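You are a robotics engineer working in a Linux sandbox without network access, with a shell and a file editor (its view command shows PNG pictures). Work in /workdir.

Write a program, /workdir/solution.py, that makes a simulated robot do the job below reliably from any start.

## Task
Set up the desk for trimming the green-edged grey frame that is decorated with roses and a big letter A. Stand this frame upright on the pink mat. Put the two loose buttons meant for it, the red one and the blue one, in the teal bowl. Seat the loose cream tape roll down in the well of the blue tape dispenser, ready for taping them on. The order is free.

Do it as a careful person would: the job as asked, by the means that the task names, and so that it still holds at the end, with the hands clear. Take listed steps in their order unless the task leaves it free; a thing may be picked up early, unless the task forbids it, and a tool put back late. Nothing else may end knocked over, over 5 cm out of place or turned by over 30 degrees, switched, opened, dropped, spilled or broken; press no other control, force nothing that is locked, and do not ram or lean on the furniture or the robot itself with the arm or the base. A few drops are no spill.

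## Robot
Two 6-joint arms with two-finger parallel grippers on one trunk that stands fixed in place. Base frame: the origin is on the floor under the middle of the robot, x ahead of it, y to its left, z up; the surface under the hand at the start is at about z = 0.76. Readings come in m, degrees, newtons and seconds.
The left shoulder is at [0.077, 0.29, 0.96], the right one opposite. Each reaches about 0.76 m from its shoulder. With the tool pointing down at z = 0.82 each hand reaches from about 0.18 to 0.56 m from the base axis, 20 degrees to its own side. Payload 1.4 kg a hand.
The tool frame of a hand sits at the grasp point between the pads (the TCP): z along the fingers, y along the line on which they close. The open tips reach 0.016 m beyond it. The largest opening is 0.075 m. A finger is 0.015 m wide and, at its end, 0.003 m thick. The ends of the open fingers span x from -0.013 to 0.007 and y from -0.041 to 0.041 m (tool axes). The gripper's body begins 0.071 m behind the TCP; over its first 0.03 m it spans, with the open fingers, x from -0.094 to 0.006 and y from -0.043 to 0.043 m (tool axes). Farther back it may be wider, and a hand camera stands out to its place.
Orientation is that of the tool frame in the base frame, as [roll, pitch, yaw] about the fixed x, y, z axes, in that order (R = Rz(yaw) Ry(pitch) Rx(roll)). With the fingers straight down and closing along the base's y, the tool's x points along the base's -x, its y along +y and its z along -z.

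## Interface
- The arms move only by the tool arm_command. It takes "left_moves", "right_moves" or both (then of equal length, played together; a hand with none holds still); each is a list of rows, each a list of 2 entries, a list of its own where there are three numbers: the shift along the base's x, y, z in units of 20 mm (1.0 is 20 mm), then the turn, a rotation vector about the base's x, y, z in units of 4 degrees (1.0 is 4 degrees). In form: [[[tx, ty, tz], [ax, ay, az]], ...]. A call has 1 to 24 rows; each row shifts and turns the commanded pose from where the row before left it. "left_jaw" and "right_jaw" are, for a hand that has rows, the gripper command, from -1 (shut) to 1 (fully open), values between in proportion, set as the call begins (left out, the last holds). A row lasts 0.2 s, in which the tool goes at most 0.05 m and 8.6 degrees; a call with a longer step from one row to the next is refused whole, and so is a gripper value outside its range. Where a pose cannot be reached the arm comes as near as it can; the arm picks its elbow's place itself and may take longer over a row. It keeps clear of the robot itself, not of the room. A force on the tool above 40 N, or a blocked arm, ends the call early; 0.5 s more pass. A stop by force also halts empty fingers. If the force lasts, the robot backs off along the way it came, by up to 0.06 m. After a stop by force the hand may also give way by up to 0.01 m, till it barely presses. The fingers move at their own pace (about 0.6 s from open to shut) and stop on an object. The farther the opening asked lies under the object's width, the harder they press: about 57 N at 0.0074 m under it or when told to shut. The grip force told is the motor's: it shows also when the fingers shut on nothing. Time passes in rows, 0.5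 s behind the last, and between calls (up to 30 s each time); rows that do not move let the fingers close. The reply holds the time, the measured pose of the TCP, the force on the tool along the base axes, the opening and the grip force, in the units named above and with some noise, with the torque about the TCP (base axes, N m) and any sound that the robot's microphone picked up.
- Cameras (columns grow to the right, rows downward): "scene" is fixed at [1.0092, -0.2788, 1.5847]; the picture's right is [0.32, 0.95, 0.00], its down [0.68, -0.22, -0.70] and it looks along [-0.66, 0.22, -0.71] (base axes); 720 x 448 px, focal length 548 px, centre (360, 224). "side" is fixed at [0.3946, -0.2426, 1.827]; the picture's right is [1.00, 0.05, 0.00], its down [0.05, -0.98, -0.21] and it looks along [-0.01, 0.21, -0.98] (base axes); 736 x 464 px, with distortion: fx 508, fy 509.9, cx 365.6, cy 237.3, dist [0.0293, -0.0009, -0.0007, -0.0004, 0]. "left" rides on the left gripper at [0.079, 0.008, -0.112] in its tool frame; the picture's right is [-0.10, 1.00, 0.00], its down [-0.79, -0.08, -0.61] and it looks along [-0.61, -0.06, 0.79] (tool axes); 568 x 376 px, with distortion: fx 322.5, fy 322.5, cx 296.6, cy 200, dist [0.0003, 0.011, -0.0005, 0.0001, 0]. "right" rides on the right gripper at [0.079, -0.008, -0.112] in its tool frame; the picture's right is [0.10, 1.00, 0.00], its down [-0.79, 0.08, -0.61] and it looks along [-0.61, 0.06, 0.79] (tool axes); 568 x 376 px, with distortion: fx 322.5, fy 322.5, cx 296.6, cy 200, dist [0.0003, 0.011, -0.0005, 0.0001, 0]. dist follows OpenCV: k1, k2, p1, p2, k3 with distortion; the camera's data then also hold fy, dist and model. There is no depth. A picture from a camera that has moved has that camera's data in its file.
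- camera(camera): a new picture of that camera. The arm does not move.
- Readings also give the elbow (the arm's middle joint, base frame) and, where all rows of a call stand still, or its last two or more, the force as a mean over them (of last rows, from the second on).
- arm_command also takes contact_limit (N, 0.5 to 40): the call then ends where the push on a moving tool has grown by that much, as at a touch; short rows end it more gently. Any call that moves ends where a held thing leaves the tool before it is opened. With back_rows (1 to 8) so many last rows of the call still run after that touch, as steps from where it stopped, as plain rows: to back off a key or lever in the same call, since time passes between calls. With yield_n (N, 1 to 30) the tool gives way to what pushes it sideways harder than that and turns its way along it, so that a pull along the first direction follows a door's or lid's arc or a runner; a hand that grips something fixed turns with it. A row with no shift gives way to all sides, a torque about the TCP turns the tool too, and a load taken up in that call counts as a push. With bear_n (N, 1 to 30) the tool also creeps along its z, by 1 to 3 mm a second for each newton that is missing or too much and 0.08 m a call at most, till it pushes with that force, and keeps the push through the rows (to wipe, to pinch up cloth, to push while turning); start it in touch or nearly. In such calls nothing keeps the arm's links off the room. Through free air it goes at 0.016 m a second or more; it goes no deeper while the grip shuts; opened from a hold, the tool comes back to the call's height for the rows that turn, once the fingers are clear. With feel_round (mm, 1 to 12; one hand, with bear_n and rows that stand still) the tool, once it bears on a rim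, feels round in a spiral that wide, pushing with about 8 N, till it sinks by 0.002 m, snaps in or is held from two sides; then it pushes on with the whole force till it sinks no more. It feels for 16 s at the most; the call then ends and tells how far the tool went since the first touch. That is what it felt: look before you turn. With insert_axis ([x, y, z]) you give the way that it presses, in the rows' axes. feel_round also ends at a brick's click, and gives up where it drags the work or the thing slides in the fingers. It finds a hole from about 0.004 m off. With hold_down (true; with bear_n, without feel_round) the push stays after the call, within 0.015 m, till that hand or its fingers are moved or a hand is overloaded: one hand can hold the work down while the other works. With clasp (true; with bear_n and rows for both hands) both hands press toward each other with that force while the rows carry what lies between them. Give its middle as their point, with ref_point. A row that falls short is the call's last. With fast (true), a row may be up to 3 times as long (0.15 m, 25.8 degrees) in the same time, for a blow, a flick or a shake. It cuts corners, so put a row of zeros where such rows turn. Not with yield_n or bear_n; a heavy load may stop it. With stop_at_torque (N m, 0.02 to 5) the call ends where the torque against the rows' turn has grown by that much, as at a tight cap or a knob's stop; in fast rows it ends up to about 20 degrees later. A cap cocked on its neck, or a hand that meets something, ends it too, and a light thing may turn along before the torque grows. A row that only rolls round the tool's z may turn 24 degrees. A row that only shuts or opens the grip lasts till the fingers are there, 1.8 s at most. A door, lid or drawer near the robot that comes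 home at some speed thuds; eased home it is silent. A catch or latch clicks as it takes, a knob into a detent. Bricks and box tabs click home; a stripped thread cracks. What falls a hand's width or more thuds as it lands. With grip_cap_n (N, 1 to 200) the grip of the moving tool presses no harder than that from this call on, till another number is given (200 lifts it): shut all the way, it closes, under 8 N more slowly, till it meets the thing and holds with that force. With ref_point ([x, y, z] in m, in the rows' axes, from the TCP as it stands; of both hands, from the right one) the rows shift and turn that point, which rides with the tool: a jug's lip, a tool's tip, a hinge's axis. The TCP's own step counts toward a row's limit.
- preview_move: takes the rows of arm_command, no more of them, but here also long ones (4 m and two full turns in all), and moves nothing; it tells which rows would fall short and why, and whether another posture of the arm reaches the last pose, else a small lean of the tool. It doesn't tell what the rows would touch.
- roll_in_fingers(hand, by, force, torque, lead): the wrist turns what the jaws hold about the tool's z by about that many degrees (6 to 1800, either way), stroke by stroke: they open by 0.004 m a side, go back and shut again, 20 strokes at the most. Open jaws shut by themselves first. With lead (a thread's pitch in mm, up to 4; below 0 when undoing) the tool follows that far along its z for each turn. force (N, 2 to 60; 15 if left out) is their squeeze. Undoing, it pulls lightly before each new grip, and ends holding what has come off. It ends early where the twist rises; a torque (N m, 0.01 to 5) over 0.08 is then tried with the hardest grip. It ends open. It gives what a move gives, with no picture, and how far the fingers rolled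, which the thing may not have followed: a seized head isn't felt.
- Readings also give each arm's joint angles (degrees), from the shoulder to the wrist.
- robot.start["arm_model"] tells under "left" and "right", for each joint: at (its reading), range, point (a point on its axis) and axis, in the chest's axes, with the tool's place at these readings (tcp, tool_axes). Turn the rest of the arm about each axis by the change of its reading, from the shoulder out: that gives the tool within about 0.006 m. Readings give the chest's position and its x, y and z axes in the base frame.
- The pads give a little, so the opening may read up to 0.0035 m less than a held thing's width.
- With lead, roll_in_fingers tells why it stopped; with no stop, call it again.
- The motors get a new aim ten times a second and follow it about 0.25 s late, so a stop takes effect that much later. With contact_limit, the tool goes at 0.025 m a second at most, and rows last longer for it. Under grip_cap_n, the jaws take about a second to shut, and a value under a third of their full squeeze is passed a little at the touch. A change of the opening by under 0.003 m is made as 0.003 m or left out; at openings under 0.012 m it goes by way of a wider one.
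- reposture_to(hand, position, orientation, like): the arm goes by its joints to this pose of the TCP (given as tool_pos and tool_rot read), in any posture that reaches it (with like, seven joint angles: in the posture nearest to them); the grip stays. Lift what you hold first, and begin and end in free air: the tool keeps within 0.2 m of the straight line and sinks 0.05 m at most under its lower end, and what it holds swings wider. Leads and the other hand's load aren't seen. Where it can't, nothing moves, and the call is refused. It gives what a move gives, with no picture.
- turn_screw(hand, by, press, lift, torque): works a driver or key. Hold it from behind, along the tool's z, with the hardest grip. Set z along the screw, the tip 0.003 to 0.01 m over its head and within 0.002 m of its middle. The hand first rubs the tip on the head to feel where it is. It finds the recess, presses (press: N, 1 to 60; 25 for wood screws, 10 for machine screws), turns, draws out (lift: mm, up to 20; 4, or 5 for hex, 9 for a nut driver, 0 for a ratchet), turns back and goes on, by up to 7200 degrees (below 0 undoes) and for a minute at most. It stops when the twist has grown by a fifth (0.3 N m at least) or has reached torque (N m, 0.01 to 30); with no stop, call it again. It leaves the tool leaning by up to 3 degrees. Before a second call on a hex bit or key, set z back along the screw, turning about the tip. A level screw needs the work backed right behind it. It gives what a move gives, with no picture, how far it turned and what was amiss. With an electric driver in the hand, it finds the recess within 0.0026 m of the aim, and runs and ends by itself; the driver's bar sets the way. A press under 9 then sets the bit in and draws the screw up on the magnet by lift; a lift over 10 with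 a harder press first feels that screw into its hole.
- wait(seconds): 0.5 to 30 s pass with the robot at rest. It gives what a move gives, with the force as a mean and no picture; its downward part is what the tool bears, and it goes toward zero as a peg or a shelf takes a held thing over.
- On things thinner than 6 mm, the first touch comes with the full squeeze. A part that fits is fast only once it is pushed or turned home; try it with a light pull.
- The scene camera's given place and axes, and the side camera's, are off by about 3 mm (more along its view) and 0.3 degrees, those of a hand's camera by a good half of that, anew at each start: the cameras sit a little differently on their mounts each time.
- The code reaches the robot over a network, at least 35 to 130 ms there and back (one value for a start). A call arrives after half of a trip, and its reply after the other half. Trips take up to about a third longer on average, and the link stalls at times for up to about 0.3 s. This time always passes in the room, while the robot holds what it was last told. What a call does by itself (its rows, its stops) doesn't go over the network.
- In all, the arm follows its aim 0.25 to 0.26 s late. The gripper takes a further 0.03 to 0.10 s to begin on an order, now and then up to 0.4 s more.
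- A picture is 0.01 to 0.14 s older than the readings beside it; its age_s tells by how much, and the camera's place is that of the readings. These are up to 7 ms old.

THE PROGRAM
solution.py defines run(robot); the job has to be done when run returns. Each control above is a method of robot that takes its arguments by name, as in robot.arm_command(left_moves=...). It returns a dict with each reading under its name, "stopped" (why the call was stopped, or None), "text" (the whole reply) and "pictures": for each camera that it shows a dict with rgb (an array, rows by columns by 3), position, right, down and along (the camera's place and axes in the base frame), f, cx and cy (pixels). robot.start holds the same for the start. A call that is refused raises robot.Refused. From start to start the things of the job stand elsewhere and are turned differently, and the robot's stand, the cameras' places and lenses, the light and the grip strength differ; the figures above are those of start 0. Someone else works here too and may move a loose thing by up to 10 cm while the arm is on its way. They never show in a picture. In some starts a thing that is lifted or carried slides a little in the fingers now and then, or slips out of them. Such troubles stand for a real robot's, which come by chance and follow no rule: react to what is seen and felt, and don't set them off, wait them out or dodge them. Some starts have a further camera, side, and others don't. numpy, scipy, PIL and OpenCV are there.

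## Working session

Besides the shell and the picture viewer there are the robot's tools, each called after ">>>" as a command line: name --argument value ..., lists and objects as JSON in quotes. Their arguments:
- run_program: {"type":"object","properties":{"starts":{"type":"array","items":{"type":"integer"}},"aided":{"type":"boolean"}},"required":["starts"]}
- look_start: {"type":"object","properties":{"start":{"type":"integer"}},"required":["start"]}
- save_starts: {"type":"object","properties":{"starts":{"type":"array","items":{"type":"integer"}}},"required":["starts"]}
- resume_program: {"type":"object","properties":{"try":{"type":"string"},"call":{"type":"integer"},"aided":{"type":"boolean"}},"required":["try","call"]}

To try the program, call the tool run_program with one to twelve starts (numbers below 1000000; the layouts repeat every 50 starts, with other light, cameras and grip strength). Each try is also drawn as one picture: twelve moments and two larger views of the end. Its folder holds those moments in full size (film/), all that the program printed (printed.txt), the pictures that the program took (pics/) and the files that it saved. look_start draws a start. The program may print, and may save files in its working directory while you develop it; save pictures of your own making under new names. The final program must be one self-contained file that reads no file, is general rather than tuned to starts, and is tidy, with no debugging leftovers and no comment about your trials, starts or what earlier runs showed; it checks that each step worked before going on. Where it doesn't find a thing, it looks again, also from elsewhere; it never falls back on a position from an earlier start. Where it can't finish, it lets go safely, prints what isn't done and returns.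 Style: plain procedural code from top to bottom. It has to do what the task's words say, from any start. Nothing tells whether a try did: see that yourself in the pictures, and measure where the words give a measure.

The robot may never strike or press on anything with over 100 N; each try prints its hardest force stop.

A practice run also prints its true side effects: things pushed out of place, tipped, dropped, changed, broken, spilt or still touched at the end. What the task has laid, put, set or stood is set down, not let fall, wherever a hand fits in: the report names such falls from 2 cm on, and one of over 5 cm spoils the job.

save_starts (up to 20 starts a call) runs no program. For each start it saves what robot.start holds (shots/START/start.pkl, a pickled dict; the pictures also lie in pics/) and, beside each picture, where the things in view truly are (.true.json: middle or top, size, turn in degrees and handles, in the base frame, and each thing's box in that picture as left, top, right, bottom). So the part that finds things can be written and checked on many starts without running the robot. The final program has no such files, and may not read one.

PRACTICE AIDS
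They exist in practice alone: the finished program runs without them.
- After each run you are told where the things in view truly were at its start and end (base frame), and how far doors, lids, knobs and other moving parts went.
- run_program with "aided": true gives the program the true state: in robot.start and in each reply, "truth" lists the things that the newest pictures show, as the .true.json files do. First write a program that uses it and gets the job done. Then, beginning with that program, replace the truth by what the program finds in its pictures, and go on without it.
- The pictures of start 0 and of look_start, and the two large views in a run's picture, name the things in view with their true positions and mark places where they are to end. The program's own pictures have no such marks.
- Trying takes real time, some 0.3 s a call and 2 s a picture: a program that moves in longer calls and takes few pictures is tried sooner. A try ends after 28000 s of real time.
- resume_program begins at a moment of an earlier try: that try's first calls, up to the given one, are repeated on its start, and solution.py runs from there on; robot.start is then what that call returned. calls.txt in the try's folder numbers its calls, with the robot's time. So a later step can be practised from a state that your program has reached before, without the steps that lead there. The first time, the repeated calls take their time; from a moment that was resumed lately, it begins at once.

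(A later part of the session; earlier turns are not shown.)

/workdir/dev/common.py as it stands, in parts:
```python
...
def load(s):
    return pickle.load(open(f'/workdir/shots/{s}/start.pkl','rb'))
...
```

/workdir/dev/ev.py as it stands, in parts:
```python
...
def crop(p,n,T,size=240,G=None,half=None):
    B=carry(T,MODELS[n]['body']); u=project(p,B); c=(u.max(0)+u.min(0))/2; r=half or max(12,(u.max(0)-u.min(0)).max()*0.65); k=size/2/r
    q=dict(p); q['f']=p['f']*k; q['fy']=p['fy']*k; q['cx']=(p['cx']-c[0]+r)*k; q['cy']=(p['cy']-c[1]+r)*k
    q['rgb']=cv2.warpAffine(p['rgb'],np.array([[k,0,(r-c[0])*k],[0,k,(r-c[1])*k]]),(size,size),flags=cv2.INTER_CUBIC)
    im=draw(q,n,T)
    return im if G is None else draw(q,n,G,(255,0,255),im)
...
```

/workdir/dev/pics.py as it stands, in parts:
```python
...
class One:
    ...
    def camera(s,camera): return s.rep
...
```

```bash
cd /workdir; cat > solution.py <<'E'
def run(robot):
    step = [[(0.3374 - 0.359) / 0.02 / 8, (0.1003 - 0.0762) / 0.02 / 8, (0.8665 - 0.8783) / 0.02 / 8], [0, 0, 4.3 / 4 / 8]]
    for i in range(14):
        r = robot.arm_command(right_moves=[step if i < 8 else [[0, 0, 0], [0, 0, 0]]])
        print(i, r["time"], r["right_tool_pos"], r["right_contact_force"], [(t["centre"], t["yaw"], t["tilt"]) for t in r.get("truth", []) if t["name"] == "tape roll"])
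        r = robot.camera(camera="scene")
        print("    ", [(t["centre"], t["yaw"], t["tilt"]) for t in r.get("truth", []) if t["name"] == "tape roll"])
E
```

```text
(no output)
```

>>> resume_program --try "033_start44" --call 28 --aided true

```text
start 44: the program ran to its end; ended at 94 s after 28 calls; force stops 0; side effects: tape roll on the floor; tape roll does not stay where it was left; picture: runs/036_start44/film.png
truly, at the start (base frame, m): decorated letter frame middle [0.356, 0.289, 0.829], turned -52.0 degrees; pink craft mat middle [0.658, 0.05, 0.761], turned -103.0 degrees; button middle [0.351, 0.008, 0.762], turned -171.0 degrees; bead bowl middle [0.434, -0.217, 0.783], turned -113.0 degrees; button middle [0.267, -0.096, 0.762], turned 46.0 degrees; tape roll middle [0.342, 0.133, 0.785], turned 161.0 degrees; tape dispenser well top [0.457, -0.01, 0.77], turned -90.0 degrees; tape strip middle [0.415, -0.01, 0.816], turned -90.0 degrees; frame strut middle [0.391, 0.321, 0.8], turned to 59.5 degrees (shut 0.0, open 60.0); tape dispenser middle [0.45, -0.01, 0.788], turned -90.0 degrees; rubber stamp middle [0.55, 0.49, 0.774], turned -90.0 degrees; chipboard scrap middle [0.54, -0.151, 0.761], turned -65.0 degrees; ink pad middle [0.59, 0.38, 0.768], turned -90.0 degrees; left desk drawer middle [0.432, 0.6, 0.653], slid to 0.0 (shut 0.0, open 0.32); wooden plaque middle [0.565, 0.61, 0.766], turned -87.0 degrees; rubber stamp middle [0.605, 0.49, 0.774], turned -85.0 degrees
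truly, at the end (base frame, m): decorated letter frame middle [0.356, 0.289, 0.829], turned -52.0 degrees; pink craft mat middle [0.658, 0.05, 0.761], turned -103.0 degrees; button middle [0.351, 0.008, 0.762], turned -171.0 degrees; bead bowl middle [0.434, -0.217, 0.783], turned -113.0 degrees; button middle [0.267, -0.096, 0.762], turned 46.0 degrees; tape roll middle [1.068, -0.299, -0.329], turned -169.0 degrees; tape dispenser well top [0.457, -0.01, 0.77], turned -90.0 degrees; tape strip middle [0.415, -0.01, 0.816], turned -90.0 degrees; tape dispenser middle [0.45, -0.01, 0.788], turned -90.0 degrees; frame strut middle [0.391, 0.321, 0.8], turned to 59.5 degrees (shut 0.0, open 60.0); chipboard scrap middle [0.54, -0.151, 0.761], turned -65.0 degrees; ink pad middle [0.59, 0.38, 0.768], turned -90.0 degrees; sequin pot lid middle [0.693, 0.002, 0.778], turned -90.0 degrees; steel ruler middle [0.722, -0.003, 0.763], turned -103.0 degrees; self-adhesive rose middle [0.64, -0.185, 0.766], turned -53.0 degrees; waxed backing card middle [0.63, -0.208, 0.76], turned -98.0 degrees
truly, parts that move: frame strut turns from 0 (shut) to 60 (open) degrees: 59.5 at the start, 59.5 to 59.5 on the way, 59.5 at the end; left desk drawer slides from 0 (shut) to 320 (open) mm: 0 at the start, 0 to 0 on the way, 0 at the end
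0 81.8 [0.3559, 0.0789, 0.8748] [0.3, 0.3, -0.1] [([0.342, 0.133, 0.785], 161.0, 0)]
     [([0.342, 0.133, 0.785], 161.0, 0)]
1 82.7 [0.3538, 0.0815, 0.8742] [-6.3, -7.1, -1.5] [([0.342, 0.133, 0.785], 161.0, 0)]
     [([0.342, 0.133, 0.785], 161.0, 0)]
2 83.6 [0.3512, 0.0847, 0.8727] [-3.9, -4.8, -0.4] [([0.342, 0.133, 0.785], 161.0, 0)]
     [([0.342, 0.133, 0.785], 161.0, 0)]
3 84.5 [0.3477, 0.0882, 0.8711] [3.9, 2.4, 0.2] [([0.335, 0.124, 0.786], 173.0, 38)]
     [([0.317, 0.107, 0.786], -140.0, 141)]
4 85.4 [0.3448, 0.0912, 0.8695] [-3.8, -5.3, -0.4] [([0.101, 0.075, 0.346], -152.0, 94)]
     [([0.111, 0.086, 0.158], 41.0, 76)]
5 86.4 [0.3432, 0.0949, 0.8692] [-2.1, -1.7, 0.0] [([0.873, 0.014, 0.026], 57.0, 142)]
     [([0.926, -0.024, 0.026], 56.0, 73)]
6 87.3 [0.3401, 0.0977, 0.8664] [3.1, 1.9, 0.7] [([1.062, -0.293, 0.014], 166.0, 81)]
     [([1.064, -0.3, 0.014], -136.0, 80)]
7 88.1 [0.3374, 0.1009, 0.8649] [0.7, 1.0, 0.4] [([1.068, -0.299, 0.002], -173.0, 90)]
     [([1.068, -0.299, -0.004], -69.0, 90)]
8 89.0 [0.3374, 0.1008, 0.8647] [-1.2, -2.5, 0.7] [([1.068, -0.299, -0.053], -49.0, 90)]
     [([1.068, -0.299, -0.058], -4.0, 90)]
9 89.9 [0.3373, 0.1009, 0.8647] [-1.1, -2.3, 0.1] [([1.068, -0.299, -0.107], -94.0, 90)]
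     [([1.068, -0.299, -0.112], -160.0, 90)]
10 90.8 [0.3373, 0.1009, 0.8647] [-1.5, -2.3, -0.2] [([1.068, -0.299, -0.161], 76.0, 90)]
     [([1.068, -0.299, -0.165], 86.0, 90)]
11 91.7 [0.3373, 0.1009, 0.8647] [-0.7, -3.3, -0.5] [([1.068, -0.299, -0.214], 178.0, 90)]
     [([1.068, -0.299, -0.219], 124.0, 90)]
12 92.6 [0.3373, 0.101, 0.8646] [-2.0, -1.7, 0.2] [([1.068, -0.299, -0.267], -70.0, 90)]
     [([1.068, -0.299, -0.273], -98.0, 90)]
13 93.5 [0.3372, 0.101, 0.8646] [-1.3, -2.3, -0.2] [([1.068, -0.299, -0.322], -58.0, 90)]
     [([1.068, -0.299, -0.326], 9.0, 90)]
```

```bash
cd /workdir; cp dev/final_033.py solution.py; md5sum solution.py runs/033_start40/solution.py; python3 - <<'E'
import glob,json,numpy as np
from PIL import Image, ImageDraw
ends={40:((0.586,0.024),(0.393,-0.18),(0.407,-0.06)),41:((0.654,0.049),(0.418,-0.32),(0.457,-0.06)),42:((0.707,0.145),(0.715,-0.299),(0.649,-0.072)),43:((0.707,0.053),(0.413,-0.226),(0.507,-0.06)),45:((0.658,0.053),(0.427,-0.208),(0.457,-0.06)),46:((0.688,0.052),(0.469,-0.222),(0.507,-0.06)),47:((0.637,0.151),(0.676,-0.318),(0.578,-0.072)),48:((0.633,0.074),(0.402,-0.162),(0.457,-0.01)),49:((0.659,0.0),(0.399,-0.368),(0.457,-0.11))}
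M=Image.new('RGB',(3*600,3*400))
for k,(s,P) in enumerate(ends.items()):
    f=sorted(glob.glob(f'runs/033_start{s}/pics/*_scene.png'))[-1]; c=json.load(open(f'runs/033_start{s}/pics/000_scene.json'))
    R=np.array([c['right'],c['down'],c['along']]); pts=np.array([[*p,0.8] for p in P]); q=(pts-c['position'])@R.T; uv=q[:,:2]/q[:,2:]*c['f']+[c['cx'],c['cy']]
    m=(uv.min(0)+uv.max(0))/2; w=max(np.ptp(uv[:,0])+170,(np.ptp(uv[:,1])+140)*1.5)
    im=Image.open(f).convert('RGB').crop((m[0]-w/2,m[1]-w/3,m[0]+w/2,m[1]+w/3)).resize((600,400),Image.LANCZOS); ImageDraw.Draw(im).text((5,5),str(s),fill='black'); M.paste(im,(600*(k%3),400*(k//3)))
M.save('tmp/ends.png')
E
```

```text
dea91fe7b1af726a8794965fb65be5cb  solution.py
dea91fe7b1af726a8794965fb65be5cb  runs/033_start40/solution.py
```

View /workdir/tmp/ends.png

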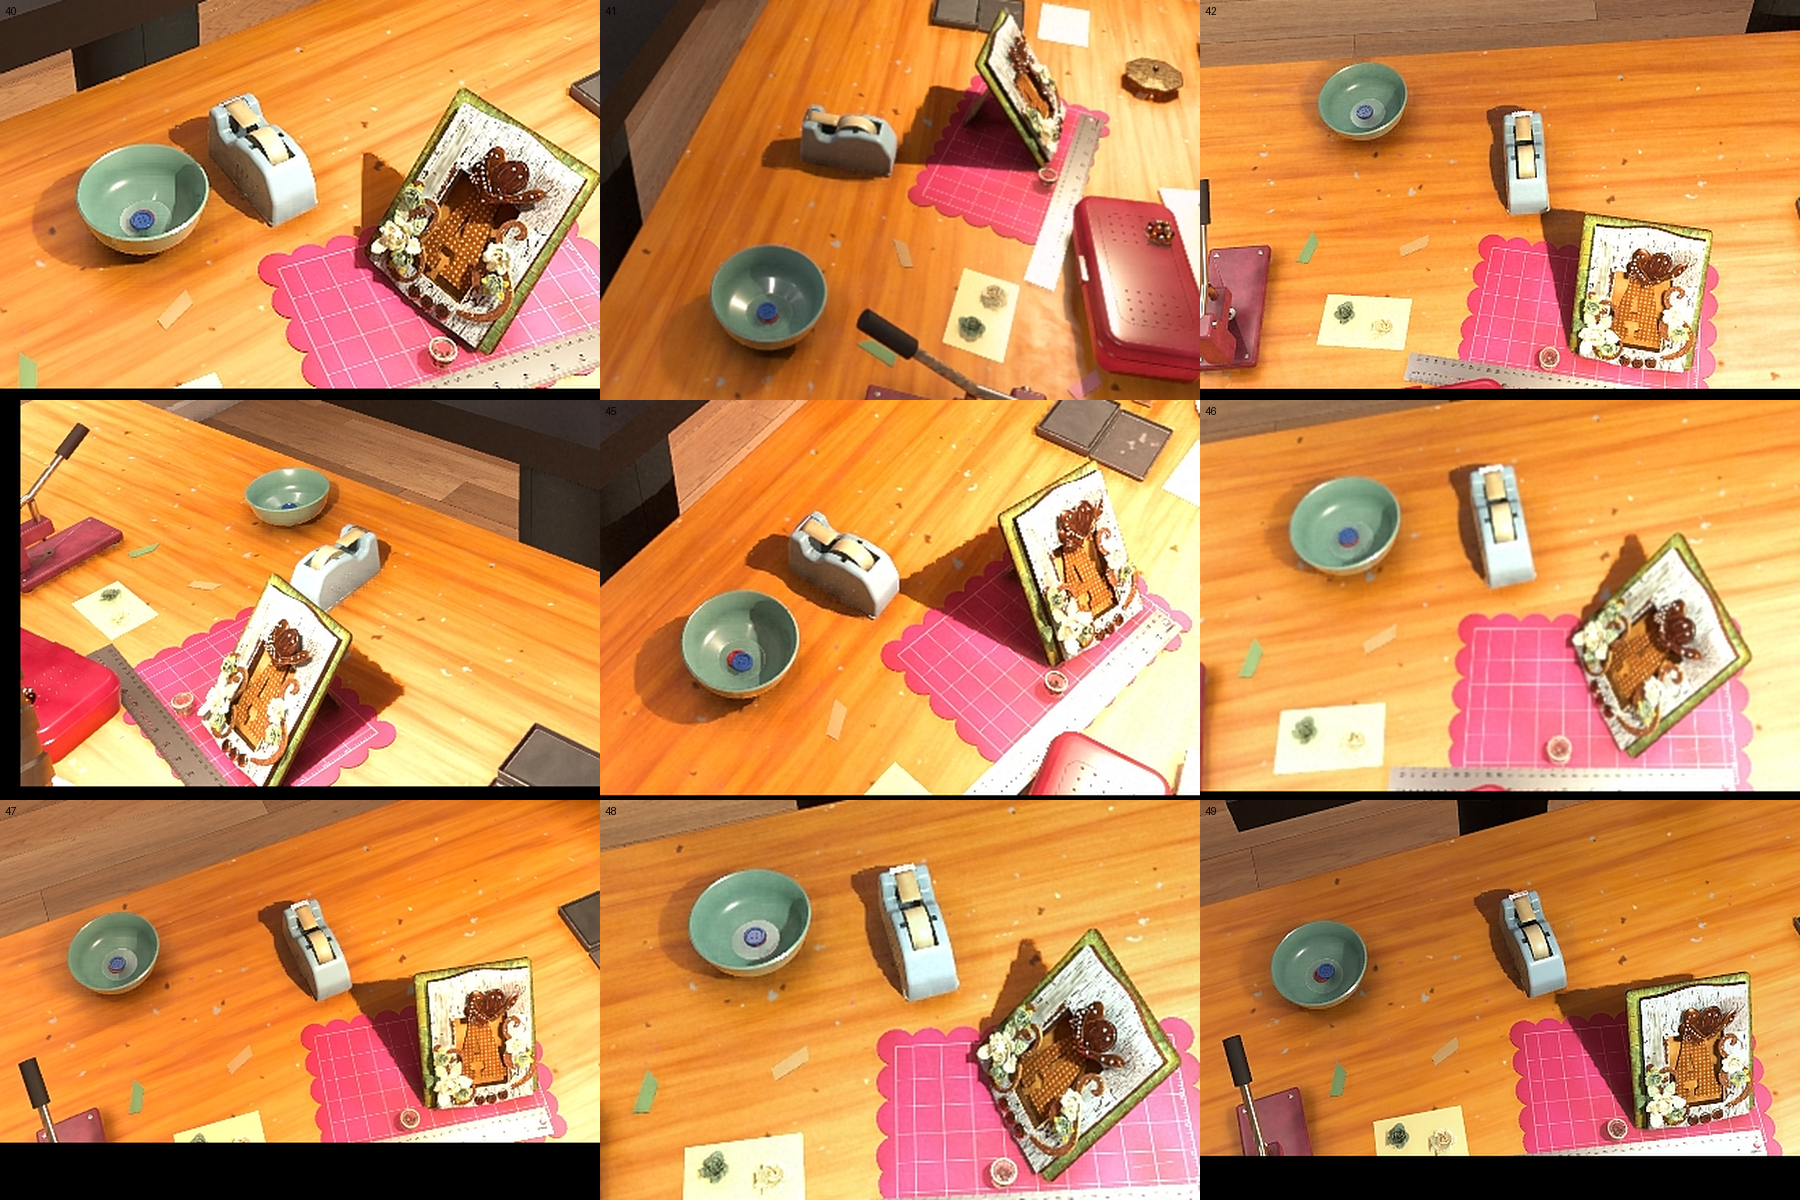

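```bash
cd /workdir; md5sum solution.py dev/final_033.py; wc -l solution.py; ls; ls -d */033* 2>/dev/null | head -20; find . -maxdepth 3 -name 'printed.txt' | grep 033 | head -20
```

```text
dea91fe7b1af726a8794965fb65be5cb  solution.py
dea91fe7b1af726a8794965fb65be5cb  dev/final_033.py
1657 solution.py
dev
pics
runs
shots
solution.py
start0
tmp
runs/033_start40
runs/033_start41
runs/033_start42
runs/033_start43
runs/033_start44
runs/033_start45
runs/033_start46
runs/033_start47
runs/033_start48
runs/033_start49
./runs/033_start46/printed.txt
./runs/033_start40/printed.txt
./runs/033_start48/printed.txt
./runs/033_start44/printed.txt
./runs/033_start49/printed.txt
./runs/033_start43/printed.txt
./runs/033_start45/printed.txt
./runs/033_start42/printed.txt
./runs/033_start41/printed.txt
./runs/033_start47/printed.txt
```

```bash
cd /workdir/runs; for s in 40 41 42 43 44 45 46 47 48 49; do echo "== $s"; cat 033_start$s/printed.txt; wc -l 033_start$s/calls.txt; done; ls 033_start45 033_start45/film
```

```text
== 40
Done.
268 033_start40/calls.txt
== 41
Done.
257 033_start41/calls.txt
== 42
Done.
268 033_start42/calls.txt
== 43
Done.
277 033_start43/calls.txt
== 44
Not done: the tape roll is not seated in the dispenser.
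413 033_start44/calls.txt
== 45
Done.
403 033_start45/calls.txt
== 46
Done.
362 033_start46/calls.txt
== 47
Done.
276 033_start47/calls.txt
== 48
Done.
274 033_start48/calls.txt
== 49
Done.
275 033_start49/calls.txt
033_start45:
calls.txt
film
film.png
pics
printed.txt
solution.py

033_start45/film:
00_0s.png
01_82s.png
02_184s.png
03_251s.png
04_292s.png
05_323s.png
06_359s.png
07_377s.png
08_390s.png
09_403s.png
10_425s.png
11_478s.png
```

```bash
cd /workdir/runs; cut -c1-170 033_start45/calls.txt | head -220
```

```text
1 3.0 s arm_command
2 6.4 s arm_command
3 6.5 s camera
4 6.7 s camera
5 12.4 s arm_command
6 12.5 s camera
7 18.4 s arm_command
8 18.5 s camera
9 23.9 s arm_command
10 24.0 s camera
11 29.9 s arm_command
12 31.3 s arm_command
13 35.5 s arm_command
14 35.6 s camera
15 41.6 s arm_command
16 41.6 s camera
17 46.9 s arm_command
18 47.0 s camera
19 52.8 s arm_command
20 54.2 s arm_command
21 54.6 s camera
22 54.7 s camera
23 71.1 s arm_command
24 77.1 s arm_command
25 78.4 s arm_command
26 78.5 s camera
27 78.6 s camera
28 80.4 s arm_command
29 80.5 s camera
30 80.6 s camera
31 82.1 s arm_command
32 82.2 s camera
33 82.3 s camera
34 83.4 s arm_command
35 83.6 s camera
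36 85.5 s arm_command
37 87.5 s arm_command
38 88.3 s arm_command
39 88.3 s camera
40 90.3 s arm_command
41 91.5 s arm_command
42 93.9 s arm_command
43 98.5 s camera
44 98.6 s camera
45 100.8 s arm_command
46 100.8 s camera
47 100.9 s camera
48 105.1 s arm_command
49 106.7 s arm_command
50 106.8 s camera
51 107.1 s camera
52 107.2 s camera
53 109.3 s arm_command
54 110.7 s arm_command
55 112.3 s arm_command
56 112.3 s camera
57 114.0 s arm_command
58 115.6 s arm_command
59 115.6 s camera
60 117.5 s arm_command
61 119.0 s arm_command
62 120.5 s arm_command
63 125.6 s arm_command
64 127.2 s arm_command
65 127.3 s camera
66 127.6 s camera
67 127.7 s camera
68 129.8 s arm_command
69 131.2 s arm_command
70 132.7 s arm_command
71 132.8 s camera
72 134.5 s arm_command
73 136.1 s arm_command
74 136.1 s camera
75 137.8 s arm_command
76 139.3 s arm_command
77 140.9 s arm_command
78 141.0 s camera
79 142.8 s arm_command
80 144.4 s arm_command
81 145.6 s arm_command
82 146.4 s arm_command
83 146.5 s camera
84 148.0 s arm_command
85 150.6 s arm_command
86 152.2 s arm_command
87 152.3 s camera
88 152.6 s camera
89 152.7 s camera
90 158.6 s arm_command
91 159.6 s arm_command
92 165.5 s arm_command
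93 165.6 s camera
94 165.6 s camera
95 167.4 s arm_command
96 167.6 s camera
97 167.6 s camera
98 169.4 s arm_command
99 169.5 s camera
100 169.6 s camera
101 170.6 s arm_command
102 170.7 s camera
103 172.8 s arm_command
104 174.8 s arm_command
105 175.6 s arm_command
106 175.6 s camera
107 177.4 s arm_command
108 178.8 s arm_command
109 180.2 s arm_command
110 182.6 s arm_command
111 184.1 s camera
112 184.2 s camera
113 186.0 s arm_command
114 186.1 s camera
115 186.2 s camera
116 187.9 s arm_command
117 188.0 s camera
118 188.1 s camera
119 191.7 s arm_command
120 192.5 s arm_command
121 192.6 s camera
122 192.9 s camera
123 193.0 s camera
124 195.0 s arm_command
125 196.6 s arm_command
126 198.2 s arm_command
127 199.8 s arm_command
128 201.2 s arm_command
129 202.3 s arm_command
130 204.9 s arm_command
131 205.7 s arm_command
132 205.8 s camera
133 206.1 s camera
134 206.2 s camera
135 207.7 s arm_command
136 212.8 s arm_command
137 212.9 s camera
138 213.0 s camera
139 214.8 s arm_command
140 214.8 s camera
141 214.9 s camera
142 216.5 s arm_command
143 216.6 s camera
144 216.7 s camera
145 217.7 s arm_command
146 217.8 s camera
147 219.6 s arm_command
148 221.6 s arm_command
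149 222.4 s arm_command
150 222.5 s camera
151 224.2 s arm_command
152 225.6 s arm_command
153 226.8 s arm_command
154 229.2 s arm_command
155 230.7 s camera
156 230.8 s camera
157 232.5 s arm_command
158 232.6 s camera
159 232.7 s camera
160 236.1 s arm_command
161 236.8 s arm_command
162 236.9 s camera
163 237.2 s camera
164 237.3 s camera
165 239.4 s arm_command
166 241.0 s arm_command
167 242.6 s arm_command
168 244.2 s arm_command
169 245.6 s arm_command
170 246.8 s arm_command
171 249.4 s arm_command
172 250.2 s arm_command
173 250.3 s camera
174 250.6 s camera
175 250.6 s camera
176 256.5 s arm_command
177 257.5 s arm_command
178 262.9 s arm_command
179 262.9 s camera
180 263.0 s camera
181 265.0 s arm_command
182 265.1 s camera
183 265.1 s camera
184 267.1 s arm_command
185 267.2 s camera
186 267.3 s camera
187 268.3 s arm_command
188 268.4 s camera
189 270.9 s arm_command
190 272.8 s arm_command
191 272.9 s camera
192 273.0 s camera
193 273.8 s arm_command
194 273.9 s camera
195 276.0 s arm_command
196 278.0 s arm_command
197 282.2 s arm_command
198 282.3 s camera
199 282.6 s camera
200 282.7 s camera
201 284.6 s arm_command
202 285.4 s arm_command
203 285.4 s camera
204 285.8 s camera
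205 285.9 s camera
206 287.8 s arm_command
207 288.6 s arm_command
208 288.6 s camera
209 289.0 s camera
210 289.1 s camera
211 290.9 s arm_command
212 291.7 s arm_command
213 291.8 s camera
214 292.2 s camera
215 292.3 s camera
216 294.2 s arm_command
217 294.9 s arm_command
218 295.0 s camera
219 295.4 s camera
220 295.5 s camera
```

View /workdir/runs/033_start45/film.png

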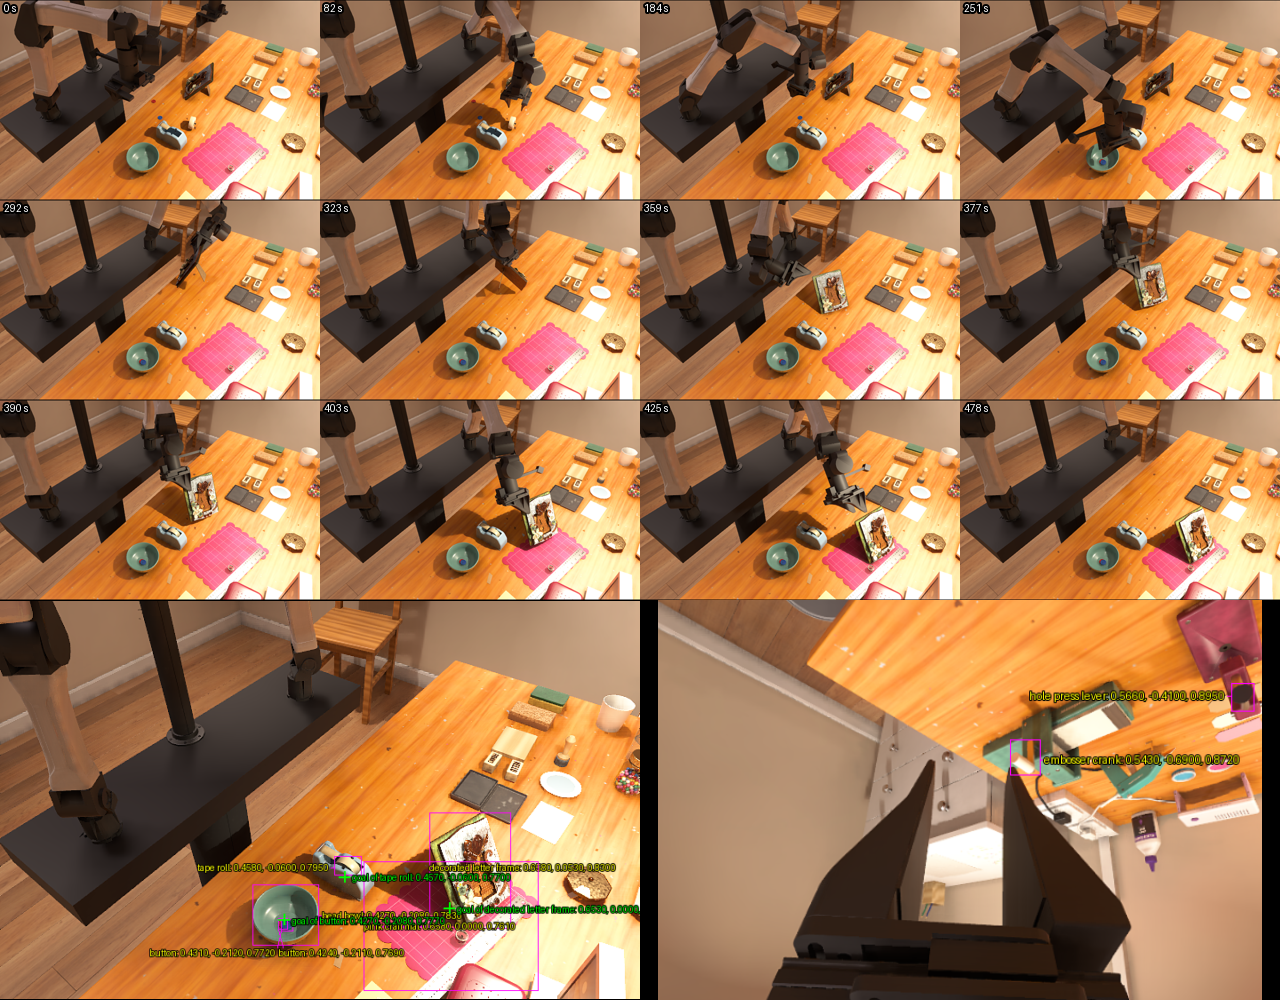

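View /workdir/runs/033_start46/film.png

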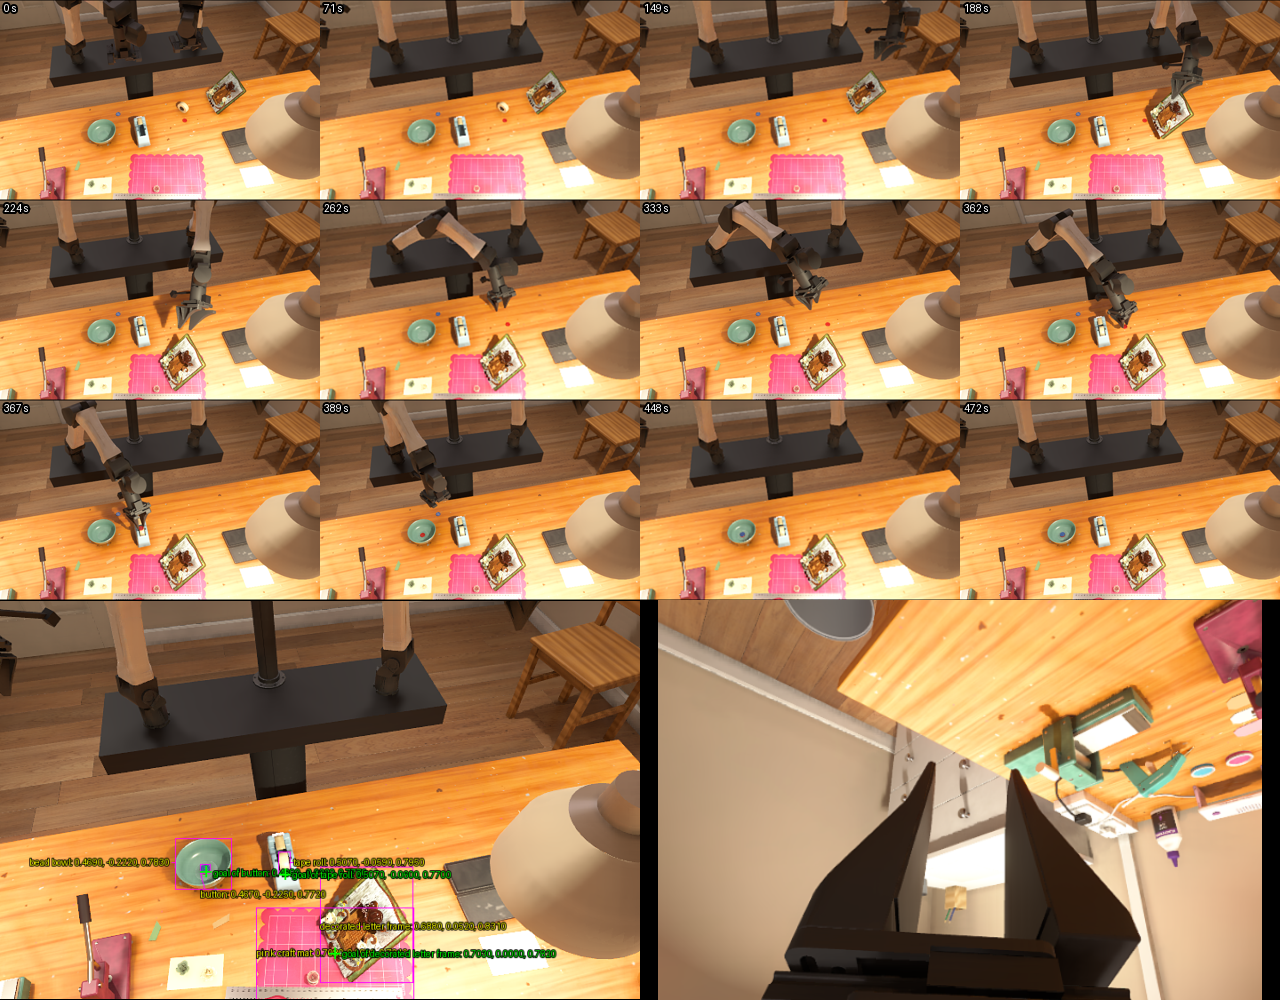

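```bash
cd /workdir/runs; awk '$2>235 && $2<370' 033_start46/calls.txt | tr '\n' ';' | cut -c1-3500; echo; ls 033_start46/pics | grep png | tr '\n' ' ' | cut -c1-6000; echo; grep -n "^def " ../solution.py
```

```text
199 237.6 s arm_command;200 237.6 s camera;201 237.7 s camera;202 239.2 s arm_command;203 239.3 s camera;204 239.3 s camera;205 240.9 s arm_command;206 240.9 s camera;207 241.0 s camera;208 242.8 s arm_command;209 242.8 s camera;210 242.9 s camera;211 244.4 s arm_command;212 244.5 s camera;213 244.5 s camera;214 246.7 s arm_command;215 246.8 s camera;216 246.8 s camera;217 247.9 s arm_command;218 247.9 s camera;219 249.9 s arm_command;220 251.9 s arm_command;221 252.7 s arm_command;222 252.7 s camera;223 254.3 s arm_command;224 255.9 s arm_command;225 257.2 s arm_command;226 258.4 s arm_command;227 259.6 s arm_command;228 262.4 s arm_command;229 268.1 s arm_command;230 268.9 s arm_command;231 273.2 s arm_command;232 273.3 s camera;233 279.0 s arm_command;234 279.1 s camera;235 284.3 s arm_command;236 284.3 s camera;237 290.2 s arm_command;238 291.5 s arm_command;239 295.7 s arm_command;240 295.8 s camera;241 301.6 s arm_command;242 301.6 s camera;243 306.8 s arm_command;244 306.9 s camera;245 312.7 s arm_command;246 314.1 s arm_command;247 314.1 s camera;248 314.2 s camera;249 325.6 s arm_command;250 331.4 s arm_command;251 333.0 s arm_command;252 333.0 s camera;253 333.1 s camera;254 335.2 s arm_command;255 335.3 s camera;256 335.4 s camera;257 337.1 s arm_command;258 337.2 s camera;259 337.2 s camera;260 338.8 s arm_command;261 338.8 s camera;262 338.9 s camera;263 339.9 s arm_command;264 340.0 s camera;265 341.8 s arm_command;266 343.8 s arm_command;267 344.6 s arm_command;268 344.6 s camera;269 346.2 s arm_command;270 347.8 s arm_command;271 349.1 s arm_command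;272 350.3 s arm_command;273 352.9 s arm_command;274 354.3 s camera;275 354.4 s camera;276 356.1 s arm_command;277 356.2 s camera;278 356.3 s camera;279 358.0 s arm_command;280 358.1 s camera;281 358.1 s camera;282 359.9 s arm_command;283 359.9 s camera;284 360.0 s camera;285 361.7 s arm_command;286 361.8 s camera;287 361.9 s camera;288 363.6 s arm_command;289 363.7 s camera;290 363.8 s camera;291 365.5 s arm_command;292 365.6 s camera;293 365.6 s camera;294 367.4 s arm_command;295 367.5 s camera;296 367.5 s camera;

000_left.png 000_right.png 000_scene.png 000_side.png 004_scene.png 005_side.png 008_left.png 011_left.png 014_left.png 020_right.png 023_right.png 026_right.png 030_scene.png 031_side.png 037_scene.png 038_side.png 040_scene.png 041_side.png 043_right.png 048_scene.png 049_side.png 051_scene.png 052_side.png 054_right.png 059_right.png 064_scene.png 065_side.png 068_right.png 069_scene.png 070_side.png 074_right.png 078_right.png 081_right.png 084_right.png 090_right.png 097_right.png 102_right.png 103_scene.png 104_side.png 109_scene.png 110_side.png 112_scene.png 113_side.png 115_scene.png 116_side.png 118_left.png 121_scene.png 122_side.png 124_left.png 128_left.png 129_scene.png 130_side.png 133_left.png 134_scene.png 135_side.png 138_left.png 139_scene.png 140_side.png 143_left.png 144_scene.png 145_side.png 148_left.png 149_scene.png 150_side.png 153_left.png 154_scene.png 155_side.png 158_left.png 159_scene.png 160_side.png 163_left.png 164_scene.png 165_side.png 168_left.png 169_scene.png 170_side.png 173_left.png 174_scene.png 175_side.png 178_left.png 179_scene.png 180_side.png 183_left.png 184_scene.png 185_side.png 188_left.png 189_scene.png 190_side.png 193_left.png 194_scene.png 195_side.png 198_left.png 199_scene.png 200_side.png 209_left.png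 210_scene.png 211_side.png 212_scene.png 213_side.png 215_scene.png 216_side.png 220_scene.png 221_side.png 223_scene.png 224_side.png 226_scene.png 227_side.png 229_scene.png 230_side.png 232_scene.png 233_side.png 235_scene.png 236_side.png 238_right.png 242_right.png 253_left.png 256_left.png 258_left.png 263_right.png 265_right.png 267_right.png 271_scene.png 272_side.png 277_scene.png 278_side.png 280_scene.png 281_side.png 283_scene.png 284_side.png 286_scene.png 287_side.png 289_right.png 293_right.png 299_scene.png 300_side.png 302_scene.png 303_side.png 305_scene.png 306_side.png 308_scene.png 309_side.png 311_scene.png 312_side.png 314_scene.png 315_side.png 317_scene.png 318_side.png 320_scene.png 321_side.png 324_right.png 325_scene.png 326_side.png 335_right.png 336_scene.png 337_side.png 340_scene.png 341_side.png 343_right.png 347_right.png 356_right.png 357_scene.png 358_side.png 367_right.png 368_scene.png 369_side.png 372_left.png 374_left.png 376_left.png 381_right.png 383_right.png 385_right.png 389_scene.png 390_side.png 

26:def unit(v):
30:def pose(rotation=np.eye(3), place=(0.0, 0.0, 0.0)):
38:def shift(by):
42:def twist(x):
49:def untwist(T):
54:def turn(axis, degrees):
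59:def inverse(T):
64:def difference(T, base):
69:def carry(T, points):
73:def standing(x, y, yaw):
77:def block(*axes):
81:def span(low, high, step):
93:def arm_plane(azimuth, pitch):
99:def shoulder(hand):
103:def chain(hand, q):
118:def solve_joints(hand, T):
136:def margin(q):
147:def true_pose(hand, q, error=None):
153:def joints_for(hand, T):
160:def joints(hand):
164:def tool(hand):
168:def gap(hand):
172:def send(hand, aims, **options):
192:def friction(q):
197:def follow(hand, path, speed, exact=False):
221:def line(hand, start, end, count=6):
228:def slide(hand, end, speed=0.05, exact=True):
233:def trim(hand, goal, tolerance, tries=5):
251:def sink(hand, goal, beyond=0.0):
268:def steer(hand, place, point, share):
286:def set_fingers(hand, opening, rows=1, **options):
299:def blur(image, sigma):
303:def project(picture, points):
316:def sample(image, pixels, smooth=cv2.INTER_LINEAR):
321:def ramp(value, zero, one):
325:def hues(rgb):
331:def gripper_mask(picture, hand):
344:def arms_mask(picture):
355:def unpack(raw):
363:def footprint(picture, points):
369:def seen_part(picture):
378:def grain(picture, part):
400:def add_to_map(picture):
409:def desk_motion(points, eye):
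416:def nudge(picture, by):
420:def match_patches(picture, reach, spread):
456:def register(picture, spread):
481:def place_hand_picture(hand, picture):
507:def look(camera):
517:def fixed_views():
543:def ring(radius, count, height=0.0):
548:def spots(colour, weight, points, facing=Z, least=0.1):
554:def edges(points, along, facing, least=-0.15, most=2.0, weight=1.0):
560:def straight(start, end, facing, step=0.005, **options):
566:def button_model(colour):
573:def bowl_model():
585:def roll_model():
608:def dispenser_model():
636:def frame_model():
663:def upper_part(model, floor):
676:def colour_map(picture, colour):
682:def edge_map(picture, level):
695:def judge(model, pictures, T, detail=None):
731:def refine(model, pictures, T, spread, axes=None):
747:def search(model, pictures, around, reach, taken=NOTHING, rest=np.eye(4), keep=3):
766:def best_of(fits):
770:def body(name):
774:def apart(name, T, other):
779:def without(picture, points):
787:def disc(size):
797:def share_of_views(pictures, colour):
805:def largest_patch(mask, worth=1.0):
812:def filled(mask):
817:def map_desk(pictures):
848:def room(table, points):
862:def arm_balls(hand, q, opening):
878:def obstacles(hand, *ignored, other_at=PARK):
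885:def clearance(hand, q, opening, tree, load=None, touching=False):
894:def elbow_room(hand, q):
901:def overhang(hand, q, tree, load):
908:def load_of(hand):
913:def near_frame(hand, q):
922:def step_lengths(hand, ways):
928:def find_way(hand, goal):
971:def frame_moved():
977:def travel(hand, goal, speed=0.16, turns_left=2):
1012:def lift(name):
1016:def back(name):
1020:def tips_at(height, yaw, tilt):
1026:def grasps(name):
1041:def berth(name, T):
1049:def goals(name):
1067:def stations(name, T):
1072:def ease(hand, name, T):
1078:def space(hand, name, T, opening, tree):
1085:def blindness(hand, name, T, tree):
1093:def best_places(hand, name, holds, places, costs):
1104:def sources(name):
1122:def plan_move(name, places, costs):
1143:def best_plan(plans):
1147:def resting_on(name):
1151:def free_places(name):
1160:def stopovers(name):
1179:def fit_here(name, pictures):
1183:def fit_on_desk(name, pictures, around, reach):
1194:def fit_at_home(name, pictures):
1204:def done(name):
1216:def put_away(name):
1220:def covered(name):
1227:def lose(name):
1234:def find(name, pictures, unhidden):
1254:def refit(name, pictures, close=True):
1268:def moved_since(before):
1272:def watch(fixed, *busy):
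1280:def park(hand):
1284:def map_grain():
1296:def survey(wander=0.0):
1329:def holding(hand):
1333:def held_body(hand):
1338:def close_view(hand):
1344:def approach(plan):
1379:def regauge(hand, pictures, least=0.0):
1395:def take(plan):
1405:def tool_for(hand, place):
1409:def new_place(plan, places, costs):
1418:def bring(plan):
1451:def back_off(hand, name):
1458:def let_go(hand, opening):
1471:def set_down(plan):
1491:def drop_in_bowl(plan):
1506:def axle(hand):
1511:def feel_in(plan, aim):
1543:def settle(hand):
1554:def seat_roll(plan):
1572:def free_hand(plan):
1597:def next_plan(names):
1612:def carry_out(plan):
1622:def begin(robot):
1636:def run(robot):
```

```bash
cd /workdir/runs; awk '$2>260' 033_start45/calls.txt | tr '\n' ';' | cut -c1-5500; echo; ls 033_start45/pics | grep png | tr '\n' ' ' | cut -c1-7000
```

```text
178 262.9 s arm_command;179 262.9 s camera;180 263.0 s camera;181 265.0 s arm_command;182 265.1 s camera;183 265.1 s camera;184 267.1 s arm_command;185 267.2 s camera;186 267.3 s camera;187 268.3 s arm_command;188 268.4 s camera;189 270.9 s arm_command;190 272.8 s arm_command;191 272.9 s camera;192 273.0 s camera;193 273.8 s arm_command;194 273.9 s camera;195 276.0 s arm_command;196 278.0 s arm_command;197 282.2 s arm_command;198 282.3 s camera;199 282.6 s camera;200 282.7 s camera;201 284.6 s arm_command;202 285.4 s arm_command;203 285.4 s camera;204 285.8 s camera;205 285.9 s camera;206 287.8 s arm_command;207 288.6 s arm_command;208 288.6 s camera;209 289.0 s camera;210 289.1 s camera;211 290.9 s arm_command;212 291.7 s arm_command;213 291.8 s camera;214 292.2 s camera;215 292.3 s camera;216 294.2 s arm_command;217 294.9 s arm_command;218 295.0 s camera;219 295.4 s camera;220 295.5 s camera;221 297.9 s arm_command;222 298.7 s arm_command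;223 298.8 s camera;224 299.1 s camera;225 299.2 s camera;226 301.7 s arm_command;227 302.4 s arm_command;228 302.5 s camera;229 302.8 s camera;230 302.9 s camera;231 305.6 s arm_command;232 306.4 s arm_command;233 306.4 s camera;234 306.8 s camera;235 306.9 s camera;236 310.0 s arm_command;237 310.8 s arm_command;238 310.9 s camera;239 311.3 s camera;240 311.4 s camera;241 314.0 s arm_command;242 314.8 s arm_command;243 314.9 s camera;244 315.3 s camera;245 315.5 s camera;246 317.8 s arm_command;247 318.5 s arm_command;248 318.6 s camera;249 319.0 s camera;250 319.1 s camera;251 321.6 s arm_command;252 322.3 s arm_command;253 322.4 s camera;254 322.8 s camera;255 322.9 s camera;256 325.7 s arm_command;257 326.5 s arm_command;258 326.6 s camera;259 327.0 s camera;260 327.1 s camera;261 329.8 s arm_command;262 330.5 s arm_command;263 330.6 s camera;264 330.9 s camera;265 331.0 s camera;266 333.5 s arm_command;267 334.3 s arm_command;268 334.4 s camera;269 334.7 s camera;270 334.8 s camera;271 336.7 s arm_command;272 337.5 s arm_command;273 337.6 s camera;274 337.9 s camera;275 338.0 s camera;276 340.3 s arm_command;277 341.9 s arm_command;278 343.5 s arm_command;279 344.9 s arm_command;280 346.3 s arm_command;281 347.6 s arm_command;282 349.4 s arm_command;283 352.0 s arm_command;284 352.8 s arm_command;285 352.9 s camera;286 353.2 s camera;287 353.3 s camera;288 354.8 s arm_command;289 355.1 s camera;290 355.2 s camera;291 357.0 s arm_command;292 357.0 s camera;293 357.1 s camera;294 358.9 s arm_command;295 359.0 s camera;296 359.1 s camera;297 362.4 s arm_command;298 362.5 s camera;299 362.6 s camera;300 364.1 s arm_command;301 364.2 s camera;302 364.3 s camera;303 365.3 s arm_command;304 365.4 s camera;305 367.9 s arm_command;306 369.9 s arm_command;307 370.0 s camera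;308 370.1 s camera;309 370.9 s arm_command;310 371.0 s camera;311 372.8 s arm_command;312 374.8 s arm_command;313 377.0 s arm_command;314 377.1 s camera;315 377.4 s camera;316 377.4 s camera;317 379.3 s arm_command;318 380.1 s arm_command;319 380.2 s camera;320 380.5 s camera;321 380.6 s camera;322 382.4 s arm_command;323 383.2 s arm_command;324 383.3 s camera;325 383.6 s camera;326 383.7 s camera;327 385.6 s arm_command;328 386.4 s arm_command;329 386.6 s camera;330 387.0 s camera;331 387.1 s camera;332 389.0 s arm_command;333 389.8 s arm_command;334 389.9 s camera;335 390.2 s camera;336 390.3 s camera;337 392.1 s arm_command;338 392.9 s arm_command;339 393.0 s camera;340 393.4 s camera;341 393.5 s camera;342 395.4 s arm_command;343 396.1 s arm_command;344 396.2 s camera;345 396.6 s camera;346 396.6 s camera;347 398.5 s arm_command;348 399.3 s arm_command;349 399.4 s camera;350 399.8 s camera;351 399.9 s camera;352 401.7 s arm_command;353 402.5 s arm_command;354 402.6 s camera;355 402.9 s camera;356 403.0 s camera;357 404.9 s arm_command;358 405.6 s arm_command;359 405.7 s camera;360 406.0 s camera;361 406.1 s camera;362 407.9 s arm_command;363 408.7 s arm_command;364 408.8 s camera;365 409.1 s camera;366 409.2 s camera;367 411.1 s arm_command;368 411.9 s arm_command;369 411.9 s camera;370 412.2 s camera;371 412.3 s camera;372 414.8 s arm_command;373 416.4 s arm_command;374 417.8 s arm_command;375 419.2 s arm_command;376 420.6 s arm_command;377 423.4 s arm_command;378 424.1 s arm_command;379 424.2 s camera;380 424.5 s camera;381 424.6 s camera;382 425.5 s camera;383 425.6 s camera;384 431.3 s arm_command;385 432.3 s arm_command;386 436.5 s arm_command;387 436.6 s camera;388 442.4 s arm_command;389 442.5 s camera;390 447.7 s arm_command;391 447.8 s camera;392 453.7 s arm_command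;393 455.1 s arm_command;394 459.3 s arm_command;395 459.3 s camera;396 465.2 s arm_command;397 465.2 s camera;398 470.5 s arm_command;399 470.6 s camera;400 476.4 s arm_command;401 477.8 s arm_command;402 477.9 s camera;403 478.0 s camera;

000_left.png 000_right.png 000_scene.png 000_side.png 004_scene.png 005_side.png 008_left.png 011_left.png 014_left.png 020_right.png 023_right.png 026_right.png 030_scene.png 031_side.png 037_scene.png 038_side.png 040_scene.png 041_side.png 043_scene.png 044_side.png 046_left.png 051_left.png 056_scene.png 057_side.png 059_scene.png 060_side.png 064_left.png 065_scene.png 066_side.png 070_left.png 074_left.png 082_left.png 083_scene.png 084_side.png 088_left.png 092_left.png 096_left.png 102_left.png 107_left.png 108_scene.png 109_side.png 114_scene.png 115_side.png 117_scene.png 118_side.png 120_scene.png 121_side.png 123_right.png 127_right.png 133_scene.png 134_side.png 136_scene.png 137_side.png 139_scene.png 140_side.png 143_right.png 144_scene.png 145_side.png 155_right.png 156_scene.png 157_side.png 160_scene.png 161_side.png 163_scene.png 164_side.png 166_scene.png 167_side.png 169_right.png 173_right.png 179_scene.png 180_side.png 182_scene.png 183_side.png 186_right.png 187_scene.png 188_side.png 198_right.png 199_scene.png 200_side.png 204_scene.png 205_side.png 207_scene.png 208_side.png 210_scene.png 211_side.png 213_left.png 216_scene.png 217_side.png 219_left.png 223_left.png 224_scene.png 225_side.png 228_left.png 229_scene.png 230_side.png 233_left.png 234_scene.png 235_side.png 238_left.png 239_scene.png 240_side.png 243_left.png 244_scene.png 245_side.png 248_left.png 249_scene.png 250_side.png 253_left.png 254_scene.png 255_side.png 258_left.png 259_scene.png 260_side.png 263_left.png 264_scene.png 265_side.png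 268_left.png 269_scene.png 270_side.png 273_left.png 274_scene.png 275_side.png 278_left.png 279_scene.png 280_side.png 283_left.png 284_scene.png 285_side.png 288_left.png 289_scene.png 290_side.png 293_left.png 294_scene.png 295_side.png 298_left.png 299_scene.png 300_side.png 310_left.png 311_scene.png 312_side.png 314_scene.png 315_side.png 317_scene.png 318_side.png 320_scene.png 321_side.png 323_scene.png 324_side.png 326_scene.png 327_side.png 329_left.png 332_scene.png 333_side.png 335_left.png 339_left.png 340_scene.png 341_side.png 344_left.png 345_scene.png 346_side.png 349_left.png 350_scene.png 351_side.png 354_left.png 355_scene.png 356_side.png 359_left.png 360_scene.png 361_side.png 364_left.png 365_scene.png 366_side.png 369_left.png 370_scene.png 371_side.png 374_left.png 375_scene.png 376_side.png 379_left.png 380_scene.png 381_side.png 384_left.png 385_scene.png 386_side.png 389_left.png 390_scene.png 391_side.png 394_left.png 395_scene.png 396_side.png 404_left.png 405_scene.png 406_side.png 407_scene.png 408_side.png 412_left.png 414_left.png 416_left.png 421_right.png 423_right.png 425_right.png 429_scene.png 430_side.png 
```

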